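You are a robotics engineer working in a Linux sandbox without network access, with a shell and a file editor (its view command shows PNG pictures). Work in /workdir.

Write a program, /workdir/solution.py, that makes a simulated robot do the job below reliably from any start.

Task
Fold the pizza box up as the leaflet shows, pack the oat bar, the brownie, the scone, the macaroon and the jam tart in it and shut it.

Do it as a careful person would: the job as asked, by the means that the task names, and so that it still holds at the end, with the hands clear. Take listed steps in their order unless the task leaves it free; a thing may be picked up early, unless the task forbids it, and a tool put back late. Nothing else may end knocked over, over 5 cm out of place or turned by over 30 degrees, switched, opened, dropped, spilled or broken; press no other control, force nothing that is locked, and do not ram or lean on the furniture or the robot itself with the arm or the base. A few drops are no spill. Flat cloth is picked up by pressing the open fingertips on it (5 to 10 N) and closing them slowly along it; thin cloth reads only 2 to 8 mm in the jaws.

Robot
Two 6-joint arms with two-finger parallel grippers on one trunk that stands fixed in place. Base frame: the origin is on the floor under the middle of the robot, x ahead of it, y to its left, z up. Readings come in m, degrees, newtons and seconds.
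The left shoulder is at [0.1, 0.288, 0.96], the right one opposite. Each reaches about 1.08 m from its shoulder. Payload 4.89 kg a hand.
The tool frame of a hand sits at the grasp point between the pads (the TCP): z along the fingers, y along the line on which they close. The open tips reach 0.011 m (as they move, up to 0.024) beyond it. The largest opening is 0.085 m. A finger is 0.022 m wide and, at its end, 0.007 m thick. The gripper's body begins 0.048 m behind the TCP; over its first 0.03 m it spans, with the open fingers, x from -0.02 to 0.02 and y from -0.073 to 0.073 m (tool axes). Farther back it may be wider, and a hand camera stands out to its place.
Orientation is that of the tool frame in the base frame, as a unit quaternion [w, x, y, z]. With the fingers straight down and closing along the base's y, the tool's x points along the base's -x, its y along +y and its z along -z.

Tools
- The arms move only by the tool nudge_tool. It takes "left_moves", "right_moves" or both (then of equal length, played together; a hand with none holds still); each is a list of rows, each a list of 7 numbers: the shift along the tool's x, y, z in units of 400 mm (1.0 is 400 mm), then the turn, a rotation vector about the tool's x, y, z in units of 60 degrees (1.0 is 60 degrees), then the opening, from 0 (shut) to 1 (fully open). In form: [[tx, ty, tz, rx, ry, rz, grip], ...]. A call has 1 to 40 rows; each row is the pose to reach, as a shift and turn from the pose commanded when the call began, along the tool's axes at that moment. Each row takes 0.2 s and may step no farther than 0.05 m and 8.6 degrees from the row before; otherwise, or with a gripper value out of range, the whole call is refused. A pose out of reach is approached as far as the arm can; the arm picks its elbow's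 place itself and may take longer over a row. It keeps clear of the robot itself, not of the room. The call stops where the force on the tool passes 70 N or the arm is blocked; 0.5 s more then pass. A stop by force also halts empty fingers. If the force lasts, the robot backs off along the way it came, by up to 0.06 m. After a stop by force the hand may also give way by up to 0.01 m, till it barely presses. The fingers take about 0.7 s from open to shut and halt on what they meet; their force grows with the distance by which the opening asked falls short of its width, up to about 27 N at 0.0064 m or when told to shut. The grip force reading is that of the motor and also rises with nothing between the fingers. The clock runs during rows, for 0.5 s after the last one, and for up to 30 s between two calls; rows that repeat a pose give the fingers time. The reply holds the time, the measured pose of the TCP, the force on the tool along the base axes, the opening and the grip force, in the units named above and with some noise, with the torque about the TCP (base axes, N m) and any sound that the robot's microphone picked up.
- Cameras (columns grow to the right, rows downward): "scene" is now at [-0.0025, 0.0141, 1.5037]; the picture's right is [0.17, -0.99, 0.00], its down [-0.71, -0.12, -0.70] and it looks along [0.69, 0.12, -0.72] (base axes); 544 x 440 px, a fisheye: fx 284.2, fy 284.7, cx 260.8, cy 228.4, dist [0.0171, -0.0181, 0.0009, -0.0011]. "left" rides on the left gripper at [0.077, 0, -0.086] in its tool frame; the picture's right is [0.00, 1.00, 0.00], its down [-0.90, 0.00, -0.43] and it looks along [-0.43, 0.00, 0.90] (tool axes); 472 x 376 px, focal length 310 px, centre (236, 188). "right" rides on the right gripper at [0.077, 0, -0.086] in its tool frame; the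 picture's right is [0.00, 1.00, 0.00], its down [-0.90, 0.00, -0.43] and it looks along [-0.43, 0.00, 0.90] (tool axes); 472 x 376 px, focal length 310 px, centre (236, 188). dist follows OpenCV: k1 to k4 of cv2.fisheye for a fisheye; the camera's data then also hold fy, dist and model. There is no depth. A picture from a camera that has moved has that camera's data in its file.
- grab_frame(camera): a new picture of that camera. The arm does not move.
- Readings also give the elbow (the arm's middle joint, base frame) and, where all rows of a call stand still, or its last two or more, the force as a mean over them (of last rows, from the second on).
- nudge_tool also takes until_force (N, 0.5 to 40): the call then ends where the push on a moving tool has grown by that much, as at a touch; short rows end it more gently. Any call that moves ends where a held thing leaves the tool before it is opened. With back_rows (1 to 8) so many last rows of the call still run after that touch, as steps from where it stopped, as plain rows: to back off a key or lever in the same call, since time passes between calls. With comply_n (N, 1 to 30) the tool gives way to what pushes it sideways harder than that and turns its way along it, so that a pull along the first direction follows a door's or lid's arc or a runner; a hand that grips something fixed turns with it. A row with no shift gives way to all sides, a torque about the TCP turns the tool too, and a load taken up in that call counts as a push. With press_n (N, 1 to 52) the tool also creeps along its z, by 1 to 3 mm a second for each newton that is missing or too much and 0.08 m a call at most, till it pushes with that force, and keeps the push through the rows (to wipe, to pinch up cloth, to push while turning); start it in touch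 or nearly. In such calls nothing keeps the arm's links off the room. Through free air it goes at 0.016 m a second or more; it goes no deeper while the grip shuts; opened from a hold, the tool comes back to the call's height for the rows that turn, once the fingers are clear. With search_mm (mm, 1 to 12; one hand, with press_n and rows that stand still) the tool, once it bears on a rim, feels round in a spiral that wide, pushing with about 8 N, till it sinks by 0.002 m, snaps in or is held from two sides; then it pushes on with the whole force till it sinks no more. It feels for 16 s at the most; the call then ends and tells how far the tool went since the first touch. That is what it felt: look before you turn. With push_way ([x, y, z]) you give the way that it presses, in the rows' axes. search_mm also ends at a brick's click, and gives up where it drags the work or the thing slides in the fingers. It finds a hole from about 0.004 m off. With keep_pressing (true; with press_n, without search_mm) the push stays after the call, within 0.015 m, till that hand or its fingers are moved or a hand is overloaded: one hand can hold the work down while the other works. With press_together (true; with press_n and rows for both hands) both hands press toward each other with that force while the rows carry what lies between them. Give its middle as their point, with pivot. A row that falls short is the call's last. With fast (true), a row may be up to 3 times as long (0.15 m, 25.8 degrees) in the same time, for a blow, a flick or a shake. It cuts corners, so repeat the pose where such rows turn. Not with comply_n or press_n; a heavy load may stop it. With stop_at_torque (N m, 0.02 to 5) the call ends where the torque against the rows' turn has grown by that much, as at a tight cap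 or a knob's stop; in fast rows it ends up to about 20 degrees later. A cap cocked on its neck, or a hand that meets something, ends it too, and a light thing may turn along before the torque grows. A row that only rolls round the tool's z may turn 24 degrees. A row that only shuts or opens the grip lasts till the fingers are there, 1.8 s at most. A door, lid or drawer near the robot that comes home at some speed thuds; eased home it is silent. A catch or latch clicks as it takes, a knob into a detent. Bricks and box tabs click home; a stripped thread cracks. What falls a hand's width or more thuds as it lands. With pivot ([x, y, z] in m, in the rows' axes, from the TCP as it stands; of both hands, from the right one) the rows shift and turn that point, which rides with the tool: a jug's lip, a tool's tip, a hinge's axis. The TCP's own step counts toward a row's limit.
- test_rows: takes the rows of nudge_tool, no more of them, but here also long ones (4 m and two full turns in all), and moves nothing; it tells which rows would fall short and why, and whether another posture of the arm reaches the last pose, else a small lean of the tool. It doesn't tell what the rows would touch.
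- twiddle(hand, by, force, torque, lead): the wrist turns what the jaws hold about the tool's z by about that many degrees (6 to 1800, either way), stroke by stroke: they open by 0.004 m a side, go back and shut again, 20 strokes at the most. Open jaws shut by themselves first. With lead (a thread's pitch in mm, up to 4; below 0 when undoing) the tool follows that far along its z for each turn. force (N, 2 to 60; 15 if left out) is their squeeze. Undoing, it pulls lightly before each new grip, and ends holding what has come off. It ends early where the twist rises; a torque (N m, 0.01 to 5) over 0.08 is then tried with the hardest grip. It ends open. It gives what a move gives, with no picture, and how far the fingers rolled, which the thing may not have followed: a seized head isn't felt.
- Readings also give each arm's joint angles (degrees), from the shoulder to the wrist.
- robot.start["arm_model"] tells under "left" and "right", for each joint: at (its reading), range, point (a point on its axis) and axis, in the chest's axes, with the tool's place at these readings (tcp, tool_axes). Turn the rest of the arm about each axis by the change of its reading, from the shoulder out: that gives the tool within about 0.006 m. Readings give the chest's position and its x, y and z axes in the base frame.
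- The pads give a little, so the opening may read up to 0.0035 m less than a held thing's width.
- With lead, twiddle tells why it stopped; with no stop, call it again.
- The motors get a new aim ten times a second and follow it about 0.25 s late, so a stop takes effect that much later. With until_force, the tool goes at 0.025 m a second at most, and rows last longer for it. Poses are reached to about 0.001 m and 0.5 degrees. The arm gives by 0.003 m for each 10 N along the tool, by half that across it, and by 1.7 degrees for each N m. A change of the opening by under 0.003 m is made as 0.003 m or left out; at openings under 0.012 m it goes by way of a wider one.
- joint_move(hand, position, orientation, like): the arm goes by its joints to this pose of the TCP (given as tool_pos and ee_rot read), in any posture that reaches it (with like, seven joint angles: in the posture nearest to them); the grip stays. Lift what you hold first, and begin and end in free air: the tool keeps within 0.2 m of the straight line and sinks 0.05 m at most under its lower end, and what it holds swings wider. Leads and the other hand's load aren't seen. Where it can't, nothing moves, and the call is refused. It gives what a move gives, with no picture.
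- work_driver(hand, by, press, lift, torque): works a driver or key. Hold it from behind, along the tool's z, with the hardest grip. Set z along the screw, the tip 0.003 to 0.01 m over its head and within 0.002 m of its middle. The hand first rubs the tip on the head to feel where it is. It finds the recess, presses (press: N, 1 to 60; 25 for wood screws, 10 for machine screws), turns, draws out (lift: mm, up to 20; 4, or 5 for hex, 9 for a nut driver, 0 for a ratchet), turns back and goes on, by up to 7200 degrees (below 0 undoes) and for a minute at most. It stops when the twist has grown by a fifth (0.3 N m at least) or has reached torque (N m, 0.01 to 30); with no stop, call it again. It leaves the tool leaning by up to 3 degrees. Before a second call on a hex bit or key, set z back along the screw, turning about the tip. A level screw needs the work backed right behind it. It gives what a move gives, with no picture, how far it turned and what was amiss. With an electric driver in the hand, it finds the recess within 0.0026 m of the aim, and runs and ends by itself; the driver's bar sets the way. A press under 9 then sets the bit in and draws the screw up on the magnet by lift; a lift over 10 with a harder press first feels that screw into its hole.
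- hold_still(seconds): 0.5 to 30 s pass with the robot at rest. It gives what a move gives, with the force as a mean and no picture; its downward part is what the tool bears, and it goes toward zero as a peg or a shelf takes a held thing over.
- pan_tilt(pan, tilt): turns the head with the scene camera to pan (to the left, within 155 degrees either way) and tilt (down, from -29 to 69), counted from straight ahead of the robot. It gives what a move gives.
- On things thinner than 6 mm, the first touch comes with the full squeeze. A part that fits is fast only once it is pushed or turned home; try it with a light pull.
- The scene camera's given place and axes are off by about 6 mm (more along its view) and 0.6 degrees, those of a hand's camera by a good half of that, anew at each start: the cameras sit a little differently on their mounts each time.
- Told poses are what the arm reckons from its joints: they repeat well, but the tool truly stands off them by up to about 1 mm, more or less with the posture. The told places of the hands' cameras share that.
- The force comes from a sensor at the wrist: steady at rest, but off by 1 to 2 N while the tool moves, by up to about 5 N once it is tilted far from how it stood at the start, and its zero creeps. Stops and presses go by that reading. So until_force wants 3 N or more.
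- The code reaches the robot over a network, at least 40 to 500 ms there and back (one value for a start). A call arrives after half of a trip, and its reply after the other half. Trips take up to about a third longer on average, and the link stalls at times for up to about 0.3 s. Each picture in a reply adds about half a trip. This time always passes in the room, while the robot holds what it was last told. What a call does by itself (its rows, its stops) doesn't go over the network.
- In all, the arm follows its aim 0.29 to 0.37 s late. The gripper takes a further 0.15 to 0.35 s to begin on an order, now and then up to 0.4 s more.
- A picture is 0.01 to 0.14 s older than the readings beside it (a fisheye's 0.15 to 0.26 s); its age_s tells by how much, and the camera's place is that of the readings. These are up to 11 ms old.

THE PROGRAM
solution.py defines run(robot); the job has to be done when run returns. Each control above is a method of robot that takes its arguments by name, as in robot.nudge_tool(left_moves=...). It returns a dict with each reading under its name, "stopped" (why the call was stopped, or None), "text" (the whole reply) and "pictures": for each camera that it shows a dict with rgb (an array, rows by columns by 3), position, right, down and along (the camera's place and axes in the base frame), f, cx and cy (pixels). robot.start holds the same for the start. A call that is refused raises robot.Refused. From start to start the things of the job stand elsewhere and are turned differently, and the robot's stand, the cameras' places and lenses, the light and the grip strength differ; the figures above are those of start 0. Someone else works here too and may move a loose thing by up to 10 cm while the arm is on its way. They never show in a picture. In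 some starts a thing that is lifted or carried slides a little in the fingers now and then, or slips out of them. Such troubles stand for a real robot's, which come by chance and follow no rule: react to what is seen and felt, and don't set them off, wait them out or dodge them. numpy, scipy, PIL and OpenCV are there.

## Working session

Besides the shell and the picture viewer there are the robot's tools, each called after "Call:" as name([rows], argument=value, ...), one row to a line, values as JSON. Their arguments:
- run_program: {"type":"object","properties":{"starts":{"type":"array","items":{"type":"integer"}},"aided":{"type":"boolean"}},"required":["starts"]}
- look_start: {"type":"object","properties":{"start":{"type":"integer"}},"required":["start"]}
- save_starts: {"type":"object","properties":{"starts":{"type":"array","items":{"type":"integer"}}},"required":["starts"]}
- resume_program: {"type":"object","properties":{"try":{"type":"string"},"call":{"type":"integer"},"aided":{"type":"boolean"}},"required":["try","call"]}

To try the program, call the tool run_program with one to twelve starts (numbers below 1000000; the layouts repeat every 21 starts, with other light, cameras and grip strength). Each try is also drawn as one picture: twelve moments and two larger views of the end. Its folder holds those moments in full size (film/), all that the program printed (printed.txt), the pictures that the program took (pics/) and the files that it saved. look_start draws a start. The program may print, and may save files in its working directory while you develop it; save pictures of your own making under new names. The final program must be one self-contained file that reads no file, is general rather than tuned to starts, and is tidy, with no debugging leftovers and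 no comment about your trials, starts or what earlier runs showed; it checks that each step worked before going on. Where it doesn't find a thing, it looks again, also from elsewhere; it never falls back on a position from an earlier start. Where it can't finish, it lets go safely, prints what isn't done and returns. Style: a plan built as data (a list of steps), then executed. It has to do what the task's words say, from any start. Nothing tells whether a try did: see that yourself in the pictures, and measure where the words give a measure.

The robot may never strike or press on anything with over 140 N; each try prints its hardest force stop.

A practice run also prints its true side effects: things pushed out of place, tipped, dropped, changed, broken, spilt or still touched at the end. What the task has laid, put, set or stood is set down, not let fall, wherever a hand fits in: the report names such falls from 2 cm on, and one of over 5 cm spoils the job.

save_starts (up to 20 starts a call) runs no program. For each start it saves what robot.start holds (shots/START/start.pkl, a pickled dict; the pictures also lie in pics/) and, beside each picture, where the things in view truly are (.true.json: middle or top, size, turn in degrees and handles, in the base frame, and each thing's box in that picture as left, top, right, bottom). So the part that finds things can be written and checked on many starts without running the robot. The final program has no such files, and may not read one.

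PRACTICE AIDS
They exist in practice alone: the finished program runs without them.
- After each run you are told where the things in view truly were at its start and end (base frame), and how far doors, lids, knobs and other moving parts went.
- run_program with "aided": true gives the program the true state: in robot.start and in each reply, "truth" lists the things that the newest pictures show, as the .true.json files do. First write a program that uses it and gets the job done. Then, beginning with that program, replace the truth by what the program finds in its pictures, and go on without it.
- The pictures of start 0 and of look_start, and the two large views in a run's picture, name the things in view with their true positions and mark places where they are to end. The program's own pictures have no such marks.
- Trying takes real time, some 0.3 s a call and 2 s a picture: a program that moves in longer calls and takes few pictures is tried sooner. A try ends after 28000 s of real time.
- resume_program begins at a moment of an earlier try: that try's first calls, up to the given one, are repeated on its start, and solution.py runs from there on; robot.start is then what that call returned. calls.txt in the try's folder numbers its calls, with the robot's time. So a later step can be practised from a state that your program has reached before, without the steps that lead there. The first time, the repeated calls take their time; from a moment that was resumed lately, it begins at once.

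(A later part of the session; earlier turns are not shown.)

```bash
cd /workdir && cat src/f_pack.py
```

```text
# ---------------------------------------------------------------- packing

class Kind(NamedTuple):
    size: tuple      # length, width, height
    turns: int       # it looks the same every so many degrees
    top: tuple       # the outline that shows from above: its height and size as shares, and how domed it is
    looks: tuple     # within that outline: ranges of hue, colourfulness and brightness, and the least grain
    sure: float      # the least score at which it counts as seen
    slot: tuple      # its place on the box's base
    heading: int     # how its length is turned there, so that the fingers have room beside it
    squeeze: float   # by how much the fingers shut on it: enough to hold it, too little to dent it


PASTRIES = {
    "oat bar": Kind((0.066, 0.036, 0.02), 180, (0.9, 0.97, 0), ((39, 56), (0.26, 0.48), (0.33, 1.05), 0.015), 0.42,
                    (0.0, -0.056), 0, 0.0031),
    "brownie": Kind((0.046, 0.046, 0.024), 90, (0.9, 0.925, 0), ((-25, 16), (0.018, 0.08), (0.13, 0.75), 0.018), 0.3,
                    (0.002, -0.006), 90, 0.0052),
    "scone": Kind((0.05, 0.05, 0.025), 30, (0.67, 0.99, 0.3), ((32, 44), (0.21, 0.39), (0.34, 0.95), 0.018), 0.46,
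                  (-0.053, 0.003), 0, 0.0062),
    "macaroon": Kind((0.044, 0.044, 0.026), 30, (0.42, 0.98, 0.9), ((49, 85), (0.15, 0.31), (0.45, 1.1), 0.045), 0.28,
                     (0.055, 0.003), 0, 0.0031),
    "jam tart": Kind((0.049, 0.049, 0.02), 30, (0.9, 0.775, 0), ((-25, 3), (0.08, 0.45), (0.12, 1.15), 0.0), 0.3,
                     (0.0, 0.051), 90, 0.0062),
}
SHADOW = 0.6     # how much of the light is left close under the hand
BOARD = 0.01
WOOD = ((18, 30), (0.08, 0.19), (0.2, 0.6), 0.0)


class Pastry(NamedTuple):
    foot: np.ndarray
    yaw: float


def pastry_block(name, pastry):
    length, width, height = PASTRIES[name].size
    centre = pastry.foot + height / 2 * Z
    if PASTRIES[name].turns < 90:
        return Block(centre, np.eye(3), np.zeros(3), width / 2)
    return Block(centre, turn(Z, pastry.yaw), np.array([length, width, height]) / 2)


def likeness(view, looks, light=1.0):
    """For each pixel, from 0 to 1: how well its looks keep within these ranges."""
    hue, colourful, bright, grain = looks
    low, high = np.float32([hue, *np.log(np.array([colourful, bright]) * (light, 1)), (grain * light, 1)]).T
    beyond = (view.looks - np.clip(view.looks, low, high)) / np.float32([4, 0.16, 0.2, 0.01])
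    return 1 / (1 + (beyond ** 2).sum(-1))


def top_outline(kind, pastry, eye):
    """Points all over, just inside and just outside the outline that a pastry shows to an eye, seen from its foot."""
    height, size, domed = kind.top
    rays = np.array([swing(X, Y, bearing)[0] for bearing in range(3, 360, 6)])
    halves = np.array(kind.size) * size / 2 + np.array([-0.0018, 0.0018])[:, None, None]
    inside, outside = rays / np.linalg.norm(rays / halves, np.inf if kind.turns >= 90 else 2, axis=2, keepdims=True)
    rings = np.array([inside * np.resize([0.25, 0.45, 0.65, 0.8], (len(rays), 1)), inside, outside])
    facing = cv2.Rodrigues(domed * cross(Z, unit(eye - pastry.foot)))[0]
    return rings @ (facing @ turn(Z, pastry.yaw)).T + height * kind.size[2] * Z


def fit_pastry(view, kind, alike, foot):
    """The place near a guess where a pastry's outline lies on edges with its looks inside, and how well it does."""
    best = (-1.0, Pastry(foot, 0.0))
    for pitch, reach, yaws in ((0.002, 0.01, np.arange(0, kind.turns, 6)), (0.0005, 0.002, np.arange(-4, 5))):
        guess, best = best[1], (-1.0, None)
        feet = grid(guess.foot, X, (reach, reach), pitch).reshape(-1, 3)
        for yaw in guess.yaw + (yaws if kind.turns >= 90 else np.zeros(1)):
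            rings = top_outline(kind, Pastry(foot, yaw), view.place)
            core, inside, outside = (view.pixels(feet[:, None] + ring) for ring in rings)
            change = view.at(inside, view.shades) - view.at(outside, view.shades)
            step = np.linalg.norm(uniform_filter1d(change, 5, axis=1, mode="wrap"), axis=-1)
            support = step / np.hypot(step, 1) * np.sqrt(view.at(inside, alike))
            scores = 0.6 * support.mean(1) + 0.4 * uniform_filter1d(support, 12, mode="wrap").min(1)
            scores *= view.at(core, alike).mean(1) ** 0.7
            if scores.max() > best[0]:
                best = (scores.max(), Pastry(feet[scores.argmax()], yaw))
    return best


def rate_pastries(view, table, carton, board):
    """Patches of a view that look like a pastry, each with how well its outline fits; the likeliest first."""
    pitch, top = 0.003, table.corner[2]
    points = grid(table.corner + table.R @ (table.depth / 2, table.length / 2, 0.028), table.inward,
                  (table.depth / 2 + 0.02, table.length / 2), pitch)
    pixels, seen = view.pixels(points), view.sees(points) & (np.linalg.norm(points - view.place, axis=-1) < 0.42)
    radius = np.linalg.norm(grid(np.zeros(3), X, (0.045, 0.045), pitch), axis=-1)
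    core, ring = (mask / mask.sum() for mask in (np.maximum(0.027 - np.maximum(radius, 0.015), 0), abs(radius - 0.04) < 0.006))
    wood = cv2.filter2D(view.at(pixels, likeness(view, WOOD)), -1, ring)
    whole, rated = grown(seen, -6) & (table.local(points)[..., 0] < table.depth - 0.02), []
    for name, kind in PASTRIES.items():
        alike = likeness(view, kind.looks)
        scores = cv2.filter2D(view.at(pixels, alike), -1, core - 0.5 * ring) * whole
        for _ in range(3):
            k = np.unravel_index(scores.argmax(), scores.shape)
            if scores[k] < 0.2:
                break
            on_board = wood[k] > 0.4 or (np.abs((points[k] - board.centre) @ board.R) < board.half)[:2].all()
            floor = top + (CARD if carton.contains(points[k]) else BOARD * on_board)
            ray = points[k] - view.place
            foot = view.place + ray * (floor + 0.8 * kind.size[2] - view.place[2]) / ray[2]
            score, pastry = fit_pastry(view, kind, alike, np.array([*foot[:2], floor]))
            if shows(view, name, pastry):
                rated.append((score, name, pastry))
            scores[np.linalg.norm(points - points[k], axis=-1) < 0.03] = 0
    return sorted(rated, key=lambda entry: -entry[0])


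def shows(view, name, pastry):
    return view.sees(pastry.foot + top_outline(PASTRIES[name], pastry, view.place)[-1]).mean() > 0.9


def spot_pastries(cell, hand):
    """Bring the pastries' places up to date from where a hand is. Returns those that it sees."""
    view, found = cell.view(hand), {}
    for score, name, pastry in rate_pastries(view, cell.table, cell.carton, cell.fixtures["board"]):
        apart = all(np.linalg.norm(pastry.foot - other.foot) > 0.03 for other in found.values())
        if score > PASTRIES[name].sure and apart and name not in found:
            found[name] = pastry
    probe_pastries(cell, found)
    cell.pastries = {name: pastry for name, pastry in cell.pastries.items() if not shows(view, name, pastry)} | found
    return found


def search_from(cell, place):
    """The pastries seen from a fresh viewpoint over a place."""
    for _, option, body in cell.viewpoints(HANDS, np.array([*place[:2], cell.top + 0.02]), 0.3):
        now = cell.rig.aim[option.hand]
        if np.linalg.norm(now.p - option.poses[0].p) > 0.04 or degrees_between(now.R, option.poses[0].R) > 40:
            cell.make_way(option.hand, body)
            cell.travel(option.hand, option.poses[0])
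            return spot_pastries(cell, option.hand)
    return {}


def seek(cell, name):
    """Look for a pastry where it was last, then on the board, in the box and all along the table."""
    table = cell.table
    places = [cell.pastries[name].foot] * 2 if name in cell.pastries else []
    places += [cell.fixtures["board"].centre, cell.carton.centre] * 2
    places += [table.corner + table.R @ (depth, along, 0) for along in np.arange(table.length - 0.18, 0.3, -0.2)
               for depth in (0.12, 0.3)]
    for place in places:
        if name in search_from(cell, place):
            return cell.pastries[name]
    raise Failed(f"the {name} was not found")


def twist(kind, degrees):
    """A turn of a pastry, less what leaves its shape the same."""
    return (degrees + kind.turns / 2) % kind.turns - kind.turns / 2 if kind.turns >= 90 else 0.0


def rim(name, pastry):
    """Points round a pastry at half its height, as balls of no size."""
    kind = PASTRIES[name]
    ring = top_outline(kind._replace(top=(0.5, 1, 0)), pastry, pastry.foot + Z)[1:].mean(0)
    return np.c_[pastry.foot + ring, np.zeros(len(ring))]


def room_to_walls(carton, points):
    return 0.09 - np.abs((points[:, :3] - carton.at(0, -0.003)) @ np.stack([carton.x, carton.y], 1)).max()


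def packed_blocks(cell):
    return [pastry_block(name, Pastry(cell.carton.at(*place), cell.carton.yaw + yaw))
            for name, (place, yaw) in cell.packed.items()]


def free_slots(cell, name):
    """Places in the box that leave a pastry room; the nearest to its own slot first."""
    kind, carton, rated, slots = PASTRIES[name], cell.carton, [], []
    own, blocks = carton.at(*kind.slot, CARD), packed_blocks(cell)
    points = rim(name, Pastry(own, carton.yaw + kind.heading))
    for shift in grid(np.zeros(3), carton.x, (0.12, 0.12), 0.003).reshape(-1, 3):
        moved = points + (*shift, 0)
        room = room_to_walls(carton, moved) - 0.003
        room = room if room < 0 else min(room, block_gap(moved, blocks))
        if room > 0.003:
            rated.append((min(room, 0.006) - 0.3 * np.linalg.norm(shift), own + shift))
    for _, slot in sorted(rated, key=lambda entry: -entry[0]):
        if all(np.linalg.norm(slot - other) > 0.02 for other in slots):
            slots.append(slot)
    return slots[:5]


def transfer(cell, name, pastry, slot, roll, lean, ease, flip, unwind, detour):
    """The cost and the poses of taking a pastry to a slot: above it, round it, the carry, in the slot, above that.
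    On the way the wrist may ease its lean, so that the pastry is set down on one edge first."""
    kind, carton = PASTRIES[name], cell.carton
    lengthwise = roll % kind.turns
    length, width = kind.size[1::-1] if lengthwise else kind.size[:2]
    grip, slot = width / STROKE, slot + length / 2 * math.sin(math.radians(ease)) * Z
    x, y = swing(X, Y, pastry.yaw + roll)
    R = axes(leaning(x, lean), x)
    tips = -R[:, 2] * tip_depth(grip) - 0.006 * math.tan(math.radians(lean)) * x
    offset = tips * [1, 1, 0] + (0.002 + tip_reach(R, -Z, grip)) * Z
    spin = (carton.yaw + kind.heading + 90 - 90 * flip - pastry.yaw - roll + lengthwise + 180) % 360 - 180
    spin -= unwind * 360 * np.sign(spin)
    stops = np.array([pastry.foot, pastry.foot + detour * level(slot - pastry.foot), slot])
    stops[:, 2] = slot[2] + 0.061
    carry = []
    for t in np.linspace(0, 1, 7):
        share = max(1.5 * t - 0.5, 0) if detour else t
        turned = turn(Z, spin * share) @ turn(y, -math.copysign(ease * share, lean))
        foot = np.array([np.interp(t, (0, 1 / 3 if detour else 0, 1), column) for column in stops.T])
        carry.append(Pose(foot + turned @ offset, turned @ R, grip))
    take = Pose(pastry.foot + offset, R, min(1.0, grip + 0.018 / STROKE))
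    put = Pose(slot + turned @ offset, turned @ R, grip + 0.007 / STROKE)
    cost = 0.0002 * abs(lean) + 0.0005 * ease + 0.00001 * abs(spin) + 0.01 * detour + 0.00002 * lengthwise
    return cost, [take.shifted(0.08 * Z), take, *carry, put, put.shifted(0.085 * Z)]


def go_to_pastry(cell, name, slots):
    """Choose a slot and a way of taking the pastry there, and bring that hand over the pastry."""
    kind, pastry = PASTRIES[name], cell.pastries[name]
    loose = [pastry_block(other, found) for other, found in cell.pastries.items() if other != name and other not in cell.packed]
    choices = [range(0, 360, min(kind.turns, 90)), (0, -12, 12, -24, 24, -34, 34, -43, 43), (0, 12, 22), FLIPS, (0, 1), (0, 0.15)]
    for slot in slots:
        with contextlib.suppress(OutOfReach):
            return cell.alone(lambda _, *choice: transfer(cell, name, pastry, *choice), [[slot], *choices],
                              cell.carton.blocks() + packed_blocks(cell) + loose, without=["board"])
    raise OutOfReach(f"the fingers have no room to take the {name} to a free place")


def lower(rig, hand, pose, **options):
    """Let a hand gently down into a pose. Returns whether it got there, or nearly."""
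    rig.move(hand, [pose.shifted(0.034 * Z)], step=0.015, **options)
    rig.move(hand, [pose], step=0.002, until_force=3.5, **options)
    note("down", rig.place(hand) - pose.p, rig.force(hand))
    return rig.place(hand)[2] < pose.p[2] + 0.01


def move_pastry(cell, name, slots):
    """Take a pastry to one of the slots, or back where it was if that goes wrong. Returns the slot."""
    rig, kind, pastry = cell.rig, PASTRIES[name], cell.pastries[name]
    hand, choice, _, _ = go_to_pastry(cell, name, slots)
    view = cell.view(hand)
    score, near = fit_pastry(view, kind, likeness(view, kind.looks, SHADOW), pastry.foot)
    turned = twist(kind, near.yaw - pastry.yaw)
    note("pack", name, hand, choice[1:], round(score, 2), near.foot - pastry.foot, turned)
    if score < 0.9 * kind.sure or np.linalg.norm(near.foot - pastry.foot) > 0.007 or abs(turned) > 10:
        raise Failed(f"the {name} is not where it was")
    pastry = Pastry((pastry.foot + near.foot) / 2, pastry.yaw + turned / 2)
    above, take, *carry, put, _ = transfer(cell, name, pastry, *choice)[1]
    top_face = view.pixels(pastry.foot + top_outline(kind, pastry, take.p + take.R @ CAMERA_PLACE)[0] + rig.aim[hand].p - take.p)

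    def still_held():
        if rig.grip_force(hand) < 0.6:
            view = cell.view(hand)
            seen = view.at(top_face[None], likeness(view, kind.looks, SHADOW)).mean()
            note("held?", seen)
            if seen < 0.35:
                raise Slipped(f"the {name} is not between the fingers")

    def set_down(pose):
        if not lower(rig, hand, pose, check=still_held):
            raise Failed(f"something is in the way of the {name}")
        rig.grip(hand, pose.grip, dwell=2)
        rig.shift(hand, 0.09 * Z, step=0.02)

    rig.move(hand, [above])
    if not lower(rig, hand, take):
        raise Failed(f"the fingers came down on the {name}")
    for short in (0.0062, 0.0031, 0.0):
        rig.grip(hand, carry[0].grip + (short - kind.squeeze) / STROKE, dwell=2)
    rig.trail[hand].clear()
    try:
        for part in (carry[:1], carry[1:]):
            rig.move(hand, part, step=0.02, check=still_held)
            still_held()
        probe(cell, hand)
        cell.glance("scene")
        set_down(put)
    except Slipped:
        raise
    except Failed:
        rig.move(hand, [pose for pose in reversed(rig.trail[hand]) if pose.p[2] > carry[0].p[2] - 0.005], step=0.02, check=still_held)
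        set_down(take)
        raise
    finally:
        rig.trail[hand].clear()
        cell.pastries[name] = Pastry(np.array([*rig.place(hand)[:2], cell.top]), 0.0)
    return choice[0]


def lies_in_box(cell, name, pastry):
    return room_to_walls(cell.carton, rim(name, pastry)) > -0.005


def pack(cell, name):
    """Set a pastry down in a free place in the box. One that comes to lie elsewhere in it is put right once, if it can be."""
    cell.packed.pop(name, None)
    head_view(cell, cell.carton.centre)
    pastry, slots = seek(cell, name), free_slots(cell, name)
    for attempt in range(3):
        inside = lies_in_box(cell, name, pastry)
        if inside and (attempt > 1 or slots and np.linalg.norm(pastry.foot - slots[0]) < 0.007):
            break
        try:
            slots = [move_pastry(cell, name, slots)]
        except OutOfReach:
            if inside:
                break
            raise
        cell.look()
        pastry = seek(cell, name)
    if not lies_in_box(cell, name, pastry):
        raise Failed(f"the {name} does not come to lie in the box")
    carton = cell.carton
    cell.packed[name] = (np.stack([carton.x, carton.y, Z]) @ (pastry.foot - carton.centre), pastry.yaw - carton.yaw)


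def count_pastries(cell):
    """See each pastry in the box, and pack again any that is not."""
    missing = list(PASTRIES)
    for _ in range(3):
        found = search_from(cell, cell.carton.centre) if missing else {}
        missing = [name for name in missing if name not in found or not lies_in_box(cell, name, found[name])]
    for name in missing:
        pack(cell, name)
```

Call:
run_program(starts=[5,14], aided=true)

```text
start 5: the program ran to its end; ended at 1870 s after 745 calls; force stops 0; side effects: none; picture: runs/050_start5/film.png
truly, at the start (base frame, m): pizza box middle [0.785, 0.035, 0.741], turned -175.0 degrees; oat bar middle [0.769, 0.463, 0.76], turned 128.0 degrees; pizza box inside top [0.786, 0.033, 0.743], turned -175.0 degrees; brownie middle [0.836, 0.389, 0.762], turned 48.0 degrees; scone middle [0.805, 0.547, 0.763], turned 62.0 degrees; macaroon middle [0.866, 0.484, 0.763], turned -48.0 degrees; jam tart middle [0.924, 0.417, 0.76], turned -48.0 degrees; pizza box right back ear middle [0.68, -0.096, 0.741], turned to 0.0 degrees (shut 90.0, open 0.0); pizza box right side middle [0.669, 0.025, 0.741], turned to 0.0 degrees (shut 90.0, open 0.0); pizza box right lid wing middle [0.701, -0.215, 0.741], turned to 0.0 degrees (shut 90.0, open 0.0); pizza box back wall middle [0.796, -0.086, 0.741], turned to -0.0 degrees (shut 90.0, open 0.0); pizza box right front ear middle [0.658, 0.147, 0.741], turned to -0.0 degrees (shut 90.0, open 0.0); pizza box lid middle [0.807, -0.202, 0.741], turned to 0.0 degrees (shut 90.0, open 0.0); pizza box front wall middle [0.775, 0.156, 0.741], turned to -0.0 degrees (shut 90.0, open 0.0); pizza box left back ear middle [0.912, -0.075, 0.741], turned to 0.0 degrees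 (shut 90.0, open 0.0); pizza box wall top middle [0.772, 0.185, 0.741], turned to -0.0 degrees (shut 90.0, open 0.0)
truly, at the end (base frame, m): pizza box middle [0.735, 0.206, 0.741], turned 167.0 degrees; oat bar middle [0.723, 0.149, 0.753], turned 167.0 degrees; pizza box inside top [0.735, 0.204, 0.743], turned 167.0 degrees; brownie middle [0.737, 0.196, 0.755], turned 77.0 degrees; scone middle [0.682, 0.215, 0.756], turned 113.0 degrees; macaroon middle [0.791, 0.194, 0.756], turned -90.0 degrees; jam tart middle [0.748, 0.253, 0.753], turned -61.0 degrees; pizza box wall top middle [0.756, 0.297, 0.792], turned to 81.1 degrees (shut 90.0, open 0.0); pizza box inner wall middle [0.755, 0.293, 0.768], turned to 98.0 degrees (shut 90.0, open 0.0); pizza box front wall middle [0.757, 0.3, 0.767], turned to 89.5 degrees (shut 90.0, open 0.0); pizza box left side middle [0.825, 0.185, 0.767], turned to 88.6 degrees (shut 90.0, open 0.0); pizza box right side middle [0.645, 0.226, 0.767], turned to 88.8 degrees (shut 90.0, open 0.0); serving board middle [0.834, 0.454, 0.745], turned 42.0 degrees; pizza box right back ear middle [0.652, 0.129, 0.767], turned to 90.2 degrees (shut 90.0, open 0.0); pizza box back wall middle [0.71, 0.094, 0.759], turned to 44.7 degrees (shut 90.0, open 0.0); pizza box left lid wing middle [0.79, 0.033, 0.871], turned to 74.5 degrees (shut 90.0, open 0.0)
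truly, parts that move: pizza box right back ear turns from 90 (shut) to 0 (open) degrees: 0 at the start, -4.7 to 151.6 on the way, 90.2 at the end; pizza box right side turns from 90 (shut) to 0 (open) degrees: 0 at the start, 0 to 136.8 on the way, 88.8 at the end; pizza box right lid wing turns from 90 (shut) to 0 (open) degrees: 0 at the start, -1.9 to 142.9 on the way, 84.6 at the end; pizza box back wall turns from 90 (shut) to 0 (open) degrees: -0 at the start, -0.2 to 91.9 on the way, 44.7 at the end; pizza box right front ear turns from 90 (shut) to 0 (open) degrees: -0 at the start, -4.7 to 147.4 on the way, 89.6 at the end; pizza box lid turns from 90 (shut) to 0 (open) degrees: 0 at the start, -1.1 to 40.8 on the way, 20.1 at the end; pizza box front wall turns from 90 (shut) to 0 (open) degrees: -0 at the start, -0.2 to 93.1 on the way, 89.5 at the end; pizza box left back ear turns from 90 (shut) to 0 (open) degrees: 0 at the start, -5.2 to 151 on the way, 89.8 at the end
351 push the box fully onto the table
T1049 c368 pack the oat bar
    pack oat bar left (0, 0, 0, -1, 0, 0) 0.93 [0.    0.001 0.   ] -1.0
    down [0.0001 0.0003 0.0003] [ 0.5 -0.3  0.4]
    down [ 0.0002 -0.      0.0002] [ 0.1 -0.4 -0.3]
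T1125 c406 pack the brownie
    pack brownie left (0, 0, 0, 1, 0, 0) 0.74 [0.0005 0.0015 0.    ] 5.0
    down [0.0007 0.0004 0.0002] [0.1 0.  1.3]
    down [ 0.0001 -0.0002  0.0008] [ 0.6 -0.6  0.3]
T1196 c443 pack the scone
    pack scone left (120, -24, 0, -1, 0, 0) 0.93 [-0.0005  0.      0.    ] 0.0
    down [ 0.0003 -0.0001 -0.0003] [ 0.9 -1.   0.8]
    down [0.0003 0.0004 0.0002] [ 0.5 -1.   0.1]
T1268 c480 pack the macaroon
    pack macaroon left (30, -12, 0, 1, 0, 0) 0.77 [0.0005 0.001  0.    ] 0.0
    down [-0.0002  0.0004 -0.0001] [ 1.2 -0.4  0.5]
    down [ 0.0007 -0.0001  0.0005] [ 0.8 -1.2  0.3]
T1344 c518 pack the jam tart
    pack jam tart left (90, 0, 0, 1, 0, 0) 0.97 [0. 0. 0.] 0.0
    down [ 0.001   0.0006 -0.0008] [ 0.6 -0.6  0. ]
    down [ 0.0001 -0.0002  0.0007] [ 0.2 -0.7  0.1]
T1414 c557 see that all five are in the box
T1418 c560 shut the lid
    hood left [ 0.0003 -0.0002 -0.0015]
    swung [-11.4 -45.8  43.7]
     look 80 right BAD moved [0. 0.] err [ -7.  -66.9] 6.3 {'lid': 90}
     look 81 left BAD moved [0. 0.] err [ -7.2 -66.8] 6.3 {'lid': 90}
shut the lid: the carton is not seen where it should be
     look 86 left BAD moved [0. 0.] err [1.9 0.8] 0.0 
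    hood left [ 0.0004  0.0006 -0.0014]
    swung [-15.1 -42.4  47.1]
     look 90 right BAD moved [0. 0.] err [-11.1 -66.3] 7.8 {'lid': 90}
     look 91 right BAD moved [0. 0.] err [-11.1 -66.3] 7.8 {'lid': 90}
shut the lid: the carton is not seen where it should be
     look 93 left BAD moved [0. 0.] err [1.5 1.9] 3.7 
     look 95 left BAD moved [0. 0.] err [0.8 2.2] 0.1 
    hood left [ 0.0007  0.0008 -0.0017]
    swung [-11.4 -45.5  46.4]
     look 101 right BAD moved [0. 0.] err [ -9.  -61.7] 5.9 {'lid': 90}
     look 102 right BAD moved [0. 0.] err [ -8.4 -61.7] 6.1 {'lid': 90}
shut the lid: the carton is not seen where it should be
    hood left [ 0.0006  0.0011 -0.002 ]
    swung [-11.4 -45.6  46.2]
     look 110 right BAD moved [0. 0.] err [  0.8 -76.4] 12.9 {'lid': 90}
     look 111 right BAD moved [0. 0.] err [  0.8 -76.4] 12.9 {'lid': 90}
shut the lid: the carton is not seen where it should be
     look 113 left BAD moved [0. 0.] err [1.6 1.9] 0.9 
shut the lid: the carton has been moved
Not done: shut the lid; take the hands away

start 14: the program ran to its end; ended at 385 s after 175 calls; force stops 0; side effects: none; picture: runs/050_start14/film.png
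truly, at the start (base frame, m): pizza box middle [0.574, -0.533, 0.741], turned 137.0 degrees; oat bar middle [0.806, -0.198, 0.76], turned 67.0 degrees; pizza box inside top [0.573, -0.534, 0.743], turned 137.0 degrees; brownie middle [0.774, -0.293, 0.762], turned -13.0 degrees; scone middle [0.897, -0.19, 0.763], turned 1.0 degrees; macaroon middle [0.871, -0.274, 0.763], turned -109.0 degrees; jam tart middle [0.841, -0.356, 0.76], turned -109.0 degrees; pizza box right side middle [0.489, -0.453, 0.741], turned to 0.0 degrees (shut 90.0, open 0.0); pizza box right back ear middle [0.407, -0.542, 0.741], turned to 0.0 degrees (shut 90.0, open 0.0); pizza box back wall middle [0.491, -0.622, 0.741], turned to -0.0 degrees (shut 90.0, open 0.0); pizza box right front ear middle [0.573, -0.364, 0.741], turned to -0.0 degrees (shut 90.0, open 0.0); pizza box front wall middle [0.658, -0.444, 0.741], turned to -0.0 degrees (shut 90.0, open 0.0); pizza box right lid wing middle [0.331, -0.636, 0.741], turned to 0.0 degrees (shut 90.0, open 0.0); pizza box wall top middle [0.677, -0.424, 0.741], turned to -0.0 degrees (shut 90.0, open 0.0); leaflet middle [0.69, -0.7, 0.888], turned -135.0 degrees; pizza box left side middle [0.66, -0.613, 0.741], turned to 0.0 degrees (shut 90.0, open 0.0)
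truly, at the end (base frame, m): pizza box middle [0.497, -0.494, 0.741], turned 135.0 degrees; oat bar middle [0.806, -0.198, 0.76], turned 67.0 degrees; pizza box inside top [0.496, -0.495, 0.743], turned 135.0 degrees; brownie middle [0.774, -0.293, 0.762], turned -13.0 degrees; scone middle [0.897, -0.19, 0.763], turned 1.0 degrees; macaroon middle [0.871, -0.274, 0.763], turned -109.0 degrees; jam tart middle [0.841, -0.356, 0.76], turned -109.0 degrees; pizza box right side middle [0.43, -0.426, 0.766], turned to 80.8 degrees (shut 90.0, open 0.0); pizza box left side middle [0.565, -0.561, 0.766], turned to 80.9 degrees (shut 90.0, open 0.0); pizza box left front ear middle [0.611, -0.474, 0.771], turned to 87.0 degrees (shut 90.0, open 0.0); pizza box right back ear middle [0.344, -0.511, 0.766], turned to -0.9 degrees (shut 90.0, open 0.0); pizza box left back ear middle [0.479, -0.647, 0.766], turned to -1.0 degrees (shut 90.0, open 0.0); pizza box back wall middle [0.411, -0.58, 0.742], turned to 0.0 degrees (shut 90.0, open 0.0); pizza box right front ear middle [0.516, -0.339, 0.766], turned to -0.9 degrees (shut 90.0, open 0.0); pizza box front wall middle [0.583, -0.407, 0.742], turned to 0.0 degrees (shut 90.0, open 0.0); pizza box wall top middle [0.603, -0.387, 0.742], turned to -0.0 degrees (shut 90.0, open 0.0)
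truly, parts that move: pizza box right side turns from 90 (shut) to 0 (open) degrees: 0 at the start, 0 to 136.7 on the way, 80.8 at the end; pizza box right back ear turns from 90 (shut) to 0 (open) degrees: 0 at the start, -4.4 to 0 on the way, -0.9 at the end; pizza box back wall turns from 90 (shut) to 0 (open) degrees: -0 at the start, -0 to 0.3 on the way, 0 at the end; pizza box right front ear turns from 90 (shut) to 0 (open) degrees: -0 at the start, -4.4 to -0 on the way, -0.9 at the end; pizza box front wall turns from 90 (shut) to 0 (open) degrees: -0 at the start, -0 to 0.1 on the way, 0 at the end; pizza box right lid wing turns from 90 (shut) to 0 (open) degrees: 0 at the start, 0 to 0 on the way, 0 at the end; pizza box wall top turns from 90 (shut) to 0 (open) degrees: -0 at the start, -0 to -0 on the way, -0 at the end; pizza box left side turns from 90 (shut) to 0 (open) degrees: 0 at the start, 0 to 136.5 on the way, 80.9 at the end
T0 c0 find the blank
     err [0.4 0.1] -0.2 top 0.7397 table [-0.025 -0.835] 1.204 0.472 {'l': [1.2, 0.8], 'r': [-1.0, -0.9]}
T63 c31 fold the near side up
    pried near side left 14.9 1.3
    pried near side left 14.6 14.4
    lifted 11.1
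    pushed near side left 7.4
T163 c74 draw the blank to the table's edge
T197 c93 fold the far side up
    pried far side right 12.6 14.5
    lifted 13.2
    pushed far side right 5.7
T285 c122 fold the far front ear in
    ear far front ear right 0.0027 [-4.4 -1.3  1.3]
T331 c140 fold the near front ear in
fold the near front ear in: the hands cannot both get at it
fold the near front ear in: the hands cannot both get at it
fold the near front ear in: the hands cannot both get at it
fold the near front ear in: the hands cannot both get at it
fold the near front ear in: the hands cannot both get at it
Not done: fold the near front ear in; fold the near back ear in; fold the far back ear in; stand the front wall up; roll the front wall over its ears and lock it; bring the lid within reach of both hands; fold the back wall up; lay the lid on the table; fold the near wing up; fold the far wing up; fold the flap up; raise the lid; push the box fully onto the table; pack the oat bar; pack the brownie; pack the scone; pack the macaroon; pack the jam tart; see that all five are in the box; shut the lid; take the hands away
```

```bash
cd /workdir && head -60 runs/050_start5/printed.txt && grep -n "== shut the lid" runs/050_start5/trace.txt && awk '/== shut the lid/{f=1} f' runs/050_start5/trace.txt | head -50 | cut -c1-260; grep -n "true" runs/050_start5/trace.txt | cut -c1-200 | head -60
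```

```text
T0 c0 find the blank
     err [0.3 1.5] 0.1 top 0.7399 table [ 0.627 -0.542] 1.188 0.475 {'l': [-0.5, 0.5], 'r': [0.7, -0.5]}
T77 c32 fold the near side up
    pried near side left 10.9 10.8
    lifted 17.6
    pushed near side left 9.0
T168 c61 draw the blank to the table's edge
T213 c79 fold the far side up
    pried far side left 12.5 13.2
    lifted 10.1
    pushed far side left 8.1
T294 c108 fold the far front ear in
    ear far front ear left 0.003 [-0.4  4.1  0.6]
T324 c116 fold the near front ear in
    ear near front ear left 0.0027 [-2.5  3.1 -0.6]
T366 c127 fold the near back ear in
    ear near back ear right 0.003 [ -0.3 -12.4  -0.6]
T431 c145 fold the far back ear in
    ear far back ear right 0.003 [ -3.4 -12.9   1.5]
T469 c156 stand the front wall up
    pried inner wall left 13.3 16.1
    lifted 18.8
    front left 5.4
T564 c192 roll the front wall over its ears and lock it
     look 22 left BAD moved [0. 0.] err [-0.5 -0.4] 0.1 
    rolled left 0.04 0.0091 [1.4 1.8 0.1]
    top 0 30 0.0037 0.0091 0
    top 0 50 0.0034 0.0091 0
    top 0.125 52 -0.0 0.0118 2
T636 c219 bring the lid within reach of both hands
T668 c234 fold the back wall up
    raised right 12.4374
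T721 c250 lay the lid on the table
    laid right [-0.1  0.2  1.6]
T742 c257 fold the near wing up
    pried near wing right 11.4 11.8
    lifted 11.5
    pushed near wing right 4.6
T829 c289 fold the far wing up
    pried far wing right 12.9 13.2
    lifted 11.6
    pushed far wing right 5.3
T895 c311 fold the flap up
    pried flap right 14.5 16.0
    lifted 3.9
    pushed flap right 3.3
T963 c333 raise the lid
    raised right 3.4986
T1017 c351 push the box fully onto the table
T1049 c368 pack the oat bar
    pack oat bar left (0, 0, 0, -1, 0, 0) 0.93 [0.    0.001 0.   ] -1.0
    down [0.0001 0.0003 0.0003] [ 0.5 -0.3  0.4]
    down [ 0.0002 -0.      0.0002] [ 0.1 -0.4 -0.3]
T1125 c406 pack the brownie
    pack brownie left (0, 0, 0, 1, 0, 0) 0.74 [0.0005 0.0015 0.    ] 5.0
    down [0.0007 0.0004 0.0002] [0.1 0.  1.3]
    down [ 0.0001 -0.0002  0.0008] [ 0.6 -0.6  0.3]
T1196 c443 pack the scone
    pack scone left (120, -24, 0, -1, 0, 0) 0.93 [-0.0005  0.      0.    ] 0.0
    down [ 0.0003 -0.0001 -0.0003] [ 0.9 -1.   0.8]
669:== shut the lid
== shut the lid
561 1422.7 left park<make_way<look<shut_lid n12  p[0.4406, 0.4192, 1.0399] F[0.8, -0.9, -1.0] w0.0851 g0.1 oF[-1.0, -1.0, 1.0]  
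562 1427.0 right join<travel<look<shut_lid n16  p[0.6856, 0.07, 0.9512] F[-0.4, -0.8, 0.1] w0.0851 g0.1 oF[1.0, -1.0, -0.0]  
563 1428.5 hold_still wait<_view<look<shut_lid
564  grab_frame _view<look<shut_lid
     look 78 right ok moved [-0.7  0.8] err [0.7 1.5] 0.4 {'bw': 37}
565 1435.9 right join<travel<swing_lid<shut_lid n23  p[0.685, -0.1427, 0.7945] F[-0.9, 0.2, 3.2] w0.0 g25.2 oF[1.0, -0.0, -0.0]  
566 1439.3 left join<swing_lid<shut_lid n12  p[0.7374, 0.2358, 0.8651] F[0.3, -1.0, 0.3] w0.0 g25.4 oF[-1.0, 0.0, 3.0]  
567 1440.8 hold_still wait<_view<glance<swing_lid<shut_lid
568  grab_frame _view<glance<swing_lid<shut_lid
     glance left True 0.0012
569 1443.1 left swing_lid<shut_lid n3  p[0.7375, 0.236, 0.8188] F[0.7, 0.2, 0.6] w0.0 g25.9 oF[-1.0, 0.0, 3.0]  
570 1445.7 left press<swing_lid<shut_lid n8 {'press_n': 22, 'keep_pressing': True} p[0.7373, 0.2362, 0.8138] F[-5.0, -1.4, 23.3] w0.0 g23.6 oF[-1.0, 0.0, 3.0]  
571 1447.9 right swing_lid<shut_lid n6  p[0.6838, -0.0724, 0.7944] F[-1.2, -0.9, 2.9] w0.0 g25.7 oF[-4.0, -2.0, 21.0]  
572 1456.9 right swing_lid<shut_lid n40  p[0.6896, 0.0592, 0.8511] F[-7.3, -22.4, 22.9] w0.0 g25.1 oF[2.0, 3.0, 22.0]  
573 1459.3 right swing_lid<shut_lid n7  p[0.6907, 0.0675, 0.8506] F[-11.4, -45.8, 43.7] w0.0 g25.3 oF[5.0, 22.0, 21.0]  
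574 1461.9 left swing_lid<shut_lid n8  p[0.7362, 0.2862, 0.8528] F[0.2, -0.4, -0.5] w0.0 g25.6 oF[-1.0, -8.0, 24.0]  
575 1463.7 right swing_lid<shut_lid n4  p[0.6919, 0.08, 0.8394] F[-3.3, -12.4, 35.8] w0.0 g25.6 oF[0.0, -1.0, -0.0]  
576 1473.6 hold_still wait<swing_lid<shut_lid
577 1475.4 right swing_lid<shut_lid n4  p[0.6899, 0.0836, 0.8795] F[-0.9, -0.6, 1.3] w0.0 g25.4 oF[1.0, -1.0, -0.0]  
578 1477.5 right join<travel<look<shut_lid n4  p[0.6833, 0.027, 0.9293] F[-0.9, -0.8, 0.7] w0.0847 g0.0 oF[1.0, -1.0, -0.0]  
579 1479.0 hold_still wait<_view<look<shut_lid
580  grab_frame _view<look<shut_lid
     true {'lid': 24, 'fwg': 78}
581 1482.2 left join<travel<look<shut_lid n5  p[0.6725, 0.2201, 0.9313] F[1.1, -0.8, -0.2] w0.0847 g0.1 oF[-1.0, -1.0, 1.0]  
582 1483.7 hold_still wait<_view<look<shut_lid
583  grab_frame _view<look<shut_lid
     true {'bw': 62}
584 1488.3 left park<find_again n13  p[0.4417, 0.4195, 1.2404] F[0.9, -0.6, -0.2] w0.0847 g0.1 oF[-1.0, -0.0, 0.0]  
585 1493.0 right park<find_again n18  p[0.4386, -0.4196, 1.2401] F[-0.3, -0.5, 0.0] w0.0847 g0.0 oF[0.0, -0.0, 0.0]  
586 1494.3 pan_tilt head_view<find_again
587 1495.8 hold_still wait<_view<head_view<find_again
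588  grab_frame _view<head_view<find_again
589 1500.3 left join<travel<look<find_again n13  p[0.7022, 0.2463, 0.9513] F[1.3, 0.1, -0.7] w0.0847 g0.1 oF[-0.0, -1.0, 0.0]  
590 1501.7 hold_still wait<_view<look<find_again
591  grab_frame _view<look<find_again
     true {'lid': 19}
     look 83 left ok moved [-0.4 -0.4] err [1.  1.7] 0.2 
592 1503.8 left join<travel<look<slide n1  p[0.7022, 0.2466, 0.9512] F[0.9, -0.4, -0.1] w0.0847 g0.0 oF[-1.0, -1.0, 0.0]  
593 1505.3 hold_still wait<_view<look<slide
594  grab_frame _view<look<slide
     look 84 left ok moved [0. 0.] err [1.  1.8] 0.1 
595 1508.2 left join<travel<alone<slide n6  p[0.7555, 0.2908, 0.8556] F[0.9, -0.8, 0.2] w0.0426 g0.0 oF[-1.0, -1.0, 0.0]  
596 1509.7 hold_still wait<_view<glance<slide
597  grab_frame _view<glance<slide
     true {'bw': 43}
     glance left True 0.0006
598 1513.7 left slide n12 {'until_force': 5} p[0.7559, 0.2909, 0.795] F[1.4, 0.1, 0.0] w0.0426 g0.1 oF[-1.0, -1.0, 0.0]  
599 1515.5 left grip<slide n1  p[0.7559, 0.291, 0.7952] F[1.1, 0.2, 0.0] w0.0095 g32.8 oF[-1.0, -1.0, 0.0]  
600 1518.5 left slide n10  p[0.7352, 0.2228, 0.7952] F[1.4, -0.1, -0.3] w0.0095 g32.4 oF[-1.0, -1.0, 0.0]  
57:     true {'ns': 22}
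67:     true {'ns': 81}
114:     true {'fs': 26}
124:     true {'fs': 81}
139:     true {'ffe': 88}
160:     true {'nfe': 88}
174:     true {'nbe': 90}
195:     true {'fbe': 90}
228:     true {'wt': 13, 'iw': 25}
232:     true {'fw': 50}
260:     true {'fw': 89, 'wt': 93, 'iw': 86, 'ns': 90, 'nfe': 90, 'fs': 90, 'ffe': 90}
274:     true {'wt': 91, 'iw': 88}
330:     true {'nwg': 25}
340:     true {'nwg': 85}
357:     true {'fwg': 25}
367:     true {'fwg': 82}
384:     true {'flap': 28}
394:     true {'flap': 92}
437:     true {'wt': 88, 'iw': 91}
443:     true {'bw': 38}
692:     true {'lid': 24, 'fwg': 78}
696:     true {'bw': 62}
705:     true {'lid': 19}
714:     true {'bw': 43}
724:     true {'wt': 86, 'iw': 93}
751:     true {'lid': 24}
755:     true {'lid': 29}
764:     true {'bw': 40}
768:     true {'lid': 18}
789:     true {'wt': 83, 'iw': 96}
813:     true {'lid': 22}
817:     true {'lid': 19}
826:     true {'bw': 43, 'fwg': 75}
845:     true {'wt': 82, 'iw': 98}
869:     true {'lid': 22}
873:     true {'lid': 20}
885:     true {'bw': 45}
```

View /workdir/runs/050_start5/film.png

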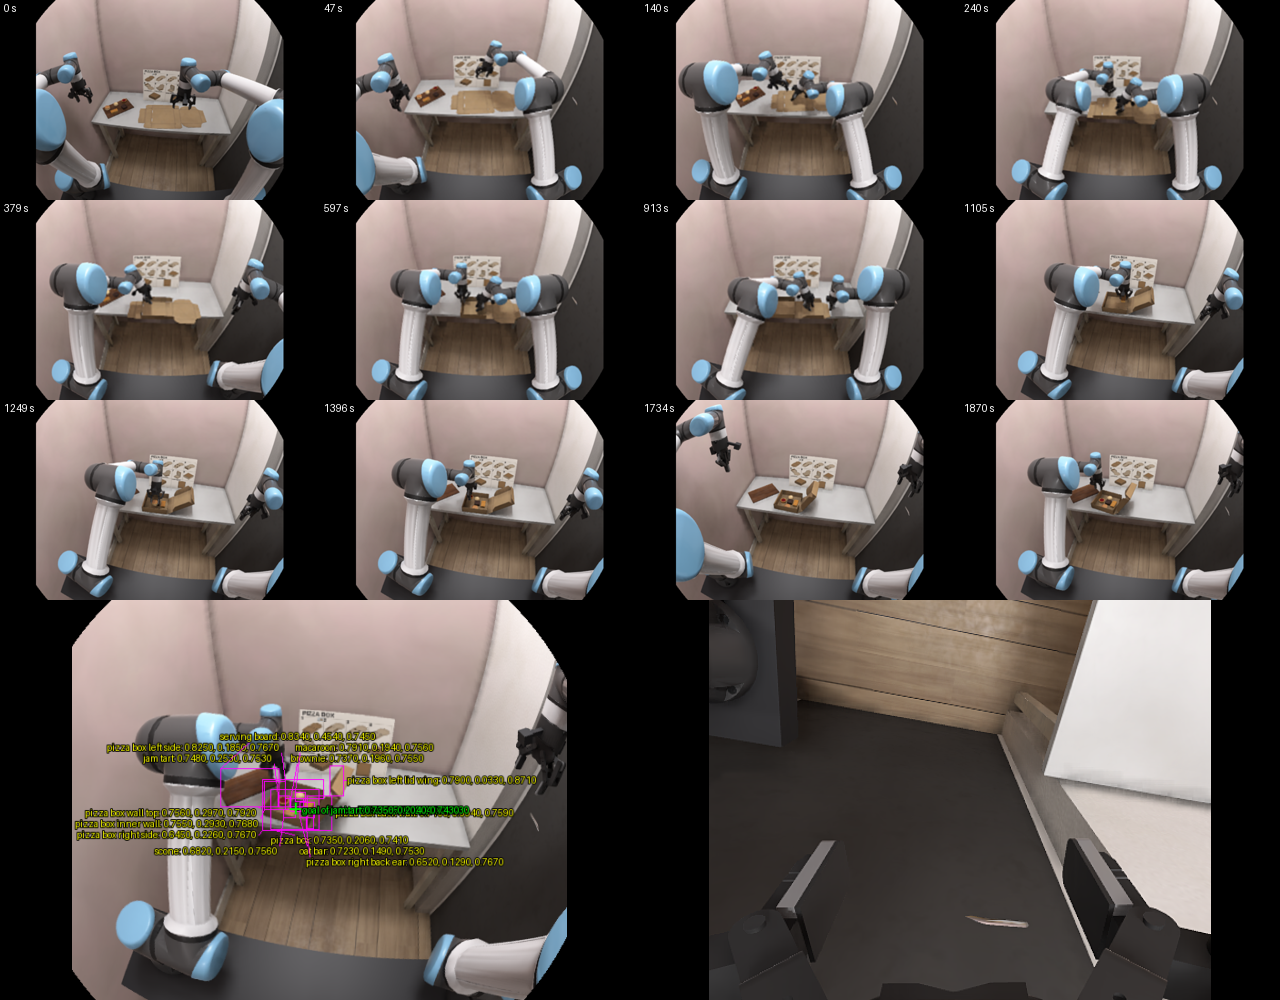

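```bash
cd /workdir && ls -la --time-style=full-iso runs/050_start5 runs/050_start14 | cut -c30-120; ls -la --time-style=full-iso runs/050_start5/pics | sed -n '4,8p;$p' | cut -c30-120; ls -ld --time-style=full-iso runs/04* | cut -c30-120; cat tools/show.py
```

```text
 4096 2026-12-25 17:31:56.659296188 +0000 .
 4096 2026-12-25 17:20:34.007263553 +0000 ..
 3849 1970-01-01 00:00:00.000000000 +0000 calls.txt
 4096 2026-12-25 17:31:56.579296184 +0000 film
98829 1970-01-01 00:00:00.000000000 +0000 film.png
44195 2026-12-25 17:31:36.691295234 +0000 log.pkl
 4096 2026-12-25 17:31:36.516260876 +0000 pics
 1377 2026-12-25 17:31:36.675295233 +0000 printed.txt
20837 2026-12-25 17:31:36.695295234 +0000 snaps.pkl
09421 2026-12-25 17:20:32.740314394 +0000 solution.py
19092 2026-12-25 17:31:36.699159278 +0000 trace.txt



 4096 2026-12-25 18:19:22.671432245 +0000 .
 4096 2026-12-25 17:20:34.007263553 +0000 ..
17363 1970-01-01 00:00:00.000000000 +0000 calls.txt
 4096 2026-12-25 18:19:22.599432242 +0000 film
80297 1970-01-01 00:00:00.000000000 +0000 film.png
46877 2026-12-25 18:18:10.519428796 +0000 log.pkl
12288 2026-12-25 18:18:10.328739305 +0000 pics
 4148 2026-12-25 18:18:10.447428793 +0000 printed.txt
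17729 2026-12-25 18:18:10.531428797 +0000 snaps.pkl
09421 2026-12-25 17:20:34.015114254 +0000 solution.py
79496 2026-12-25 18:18:10.535428797 +0000 trace.txt
95 1970-01-01 00:00:00.000000000 +0000 000_left.json
01 1970-01-01 00:00:00.000000000 +0000 000_left.png
96 1970-01-01 00:00:00.000000000 +0000 000_right.json
78 1970-01-01 00:00:00.000000000 +0000 000_right.png
73 1970-01-01 00:00:00.000000000 +0000 000_scene.json
42 1970-01-01 00:00:00.000000000 +0000 801_left.png
 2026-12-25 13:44:41.926644362 +0000 runs/040_start10
 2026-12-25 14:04:12.554700326 +0000 runs/041_start14
 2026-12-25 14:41:25.614807080 +0000 runs/042_start10
 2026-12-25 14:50:22.394832742 +0000 runs/042_start20
 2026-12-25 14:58:34.450856265 +0000 runs/043_start31
 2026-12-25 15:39:28.642973591 +0000 runs/044_start20
 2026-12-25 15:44:48.742988893 +0000 runs/045_start20
 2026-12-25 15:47:25.266996376 +0000 runs/046_start20
 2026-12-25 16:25:25.731105397 +0000 runs/047_start2
 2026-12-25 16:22:58.675098367 +0000 runs/047_start3
 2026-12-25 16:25:56.187106853 +0000 runs/047_start4
 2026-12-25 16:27:25.959111144 +0000 runs/047_start5
 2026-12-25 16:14:55.295075258 +0000 runs/047_start6
 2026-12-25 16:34:01.339130046 +0000 runs/048_start5
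 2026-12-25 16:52:27.999182951 +0000 runs/049_start5
"""show.py RUN out.png cols scale i j k ... : montage of logged views"""
import sys; sys.path.insert(0,'/workdir/tools')
import pickle,numpy as np
from PIL import Image,ImageDraw
run,out,cols,sc=sys.argv[1:5]; cols=int(cols); sc=float(sc); L=pickle.load(open(f'/workdir/runs/{run}/log.pkl','rb'))
ims=[]
for k in map(int,sys.argv[5:]):
    im=Image.fromarray(np.asarray(L[k]['picture']['rgb'],np.uint8)); im=im.resize((int(im.width*sc),int(im.height*sc)),Image.LANCZOS)
    ImageDraw.Draw(im).text((3,3),f"{k} {L[k]['camera']} t{L[k]['t']}",fill=(255,255,0)); ims.append(im)
w=max(i.width for i in ims);h=max(i.height for i in ims); W=Image.new('RGB',(w*cols,h*((len(ims)+cols-1)//cols)))
for k,im in enumerate(ims): W.paste(im,(w*(k%cols),h*(k//cols)))
W.save(out)
```

```bash
cd /workdir && python3 tools/show.py 050_start5 view/a.png 3 1 78 79 80 81 82 83
```

```text
(no output)
```

```bash
cd /workdir && for r in runs/03[5-9]* runs/04* runs/05*; do s=$(stat -c %Y $r/solution.py); e=$(stat -c %Y $r/printed.txt); t=$(tail -1 $r/calls.txt | cut -c1-60); echo "$r start $(date -d @$s +%T) dur $((e-s)) | $t"; done; nproc; uptime
```

```text
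runs/035_start20 start 12:44:07 dur 171 | 55 120.3 s grab_frame
runs/036_start20 start 12:49:48 dur 710 | 189 412.8 s grab_frame
runs/037_start20 start 13:03:12 dur 890 | 256 610.7 s grab_frame
runs/038_start10 start 13:20:40 dur 1198 | 222 661.9 s grab_frame
runs/039_start10 start 13:42:46 dur 9 | 3 8.1 s nudge_tool
runs/040_start10 start 13:43:37 dur 57 | 82 16.7 s test_rows
runs/041_start14 start 14:04:00 dur 6 | 24 1.5 s test_rows
runs/042_start10 start 14:06:29 dur 2046 | 463 1196.8 s grab_frame
runs/042_start20 start 14:06:26 dur 2563 | 559 1547.2 s nudge_tool
runs/043_start31 start 14:52:35 dur 343 | 159 256.1 s grab_frame
runs/044_start20 start 15:00:30 dur 2252 | 527 1444.6 s nudge_tool
runs/045_start20 start 15:42:03 dur 110 | 524 1459.4 s test_rows
runs/046_start20 start 15:45:17 dur 81 | 577 1457.3 s test_rows
runs/047_start2 start 16:14:00 dur 656 | 248 463.5 s grab_frame
runs/047_start3 start 16:13:31 dur 544 | 181 372.8 s grab_frame
runs/047_start4 start 16:13:30 dur 718 | 252 481.1 s grab_frame
runs/047_start5 start 16:13:31 dur 806 | 255 562.6 s grab_frame
runs/047_start6 start 16:13:30 dur 74 | 25 56.4 s nudge_tool
runs/048_start5 start 16:32:35 dur 77 | 27 63.5 s grab_frame
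runs/049_start5 start 16:37:20 dur 877 | 304 589.3 s grab_frame
runs/050_start14 start 17:20:32 dur 664 | 175 384.6 s grab_frame
runs/050_start5 start 17:20:34 dur 3456 | 745 1869.9 s grab_frame
2
 18:20:11 up 10:38,  0 users,  load average: 0.05, 0.03, 0.03
```

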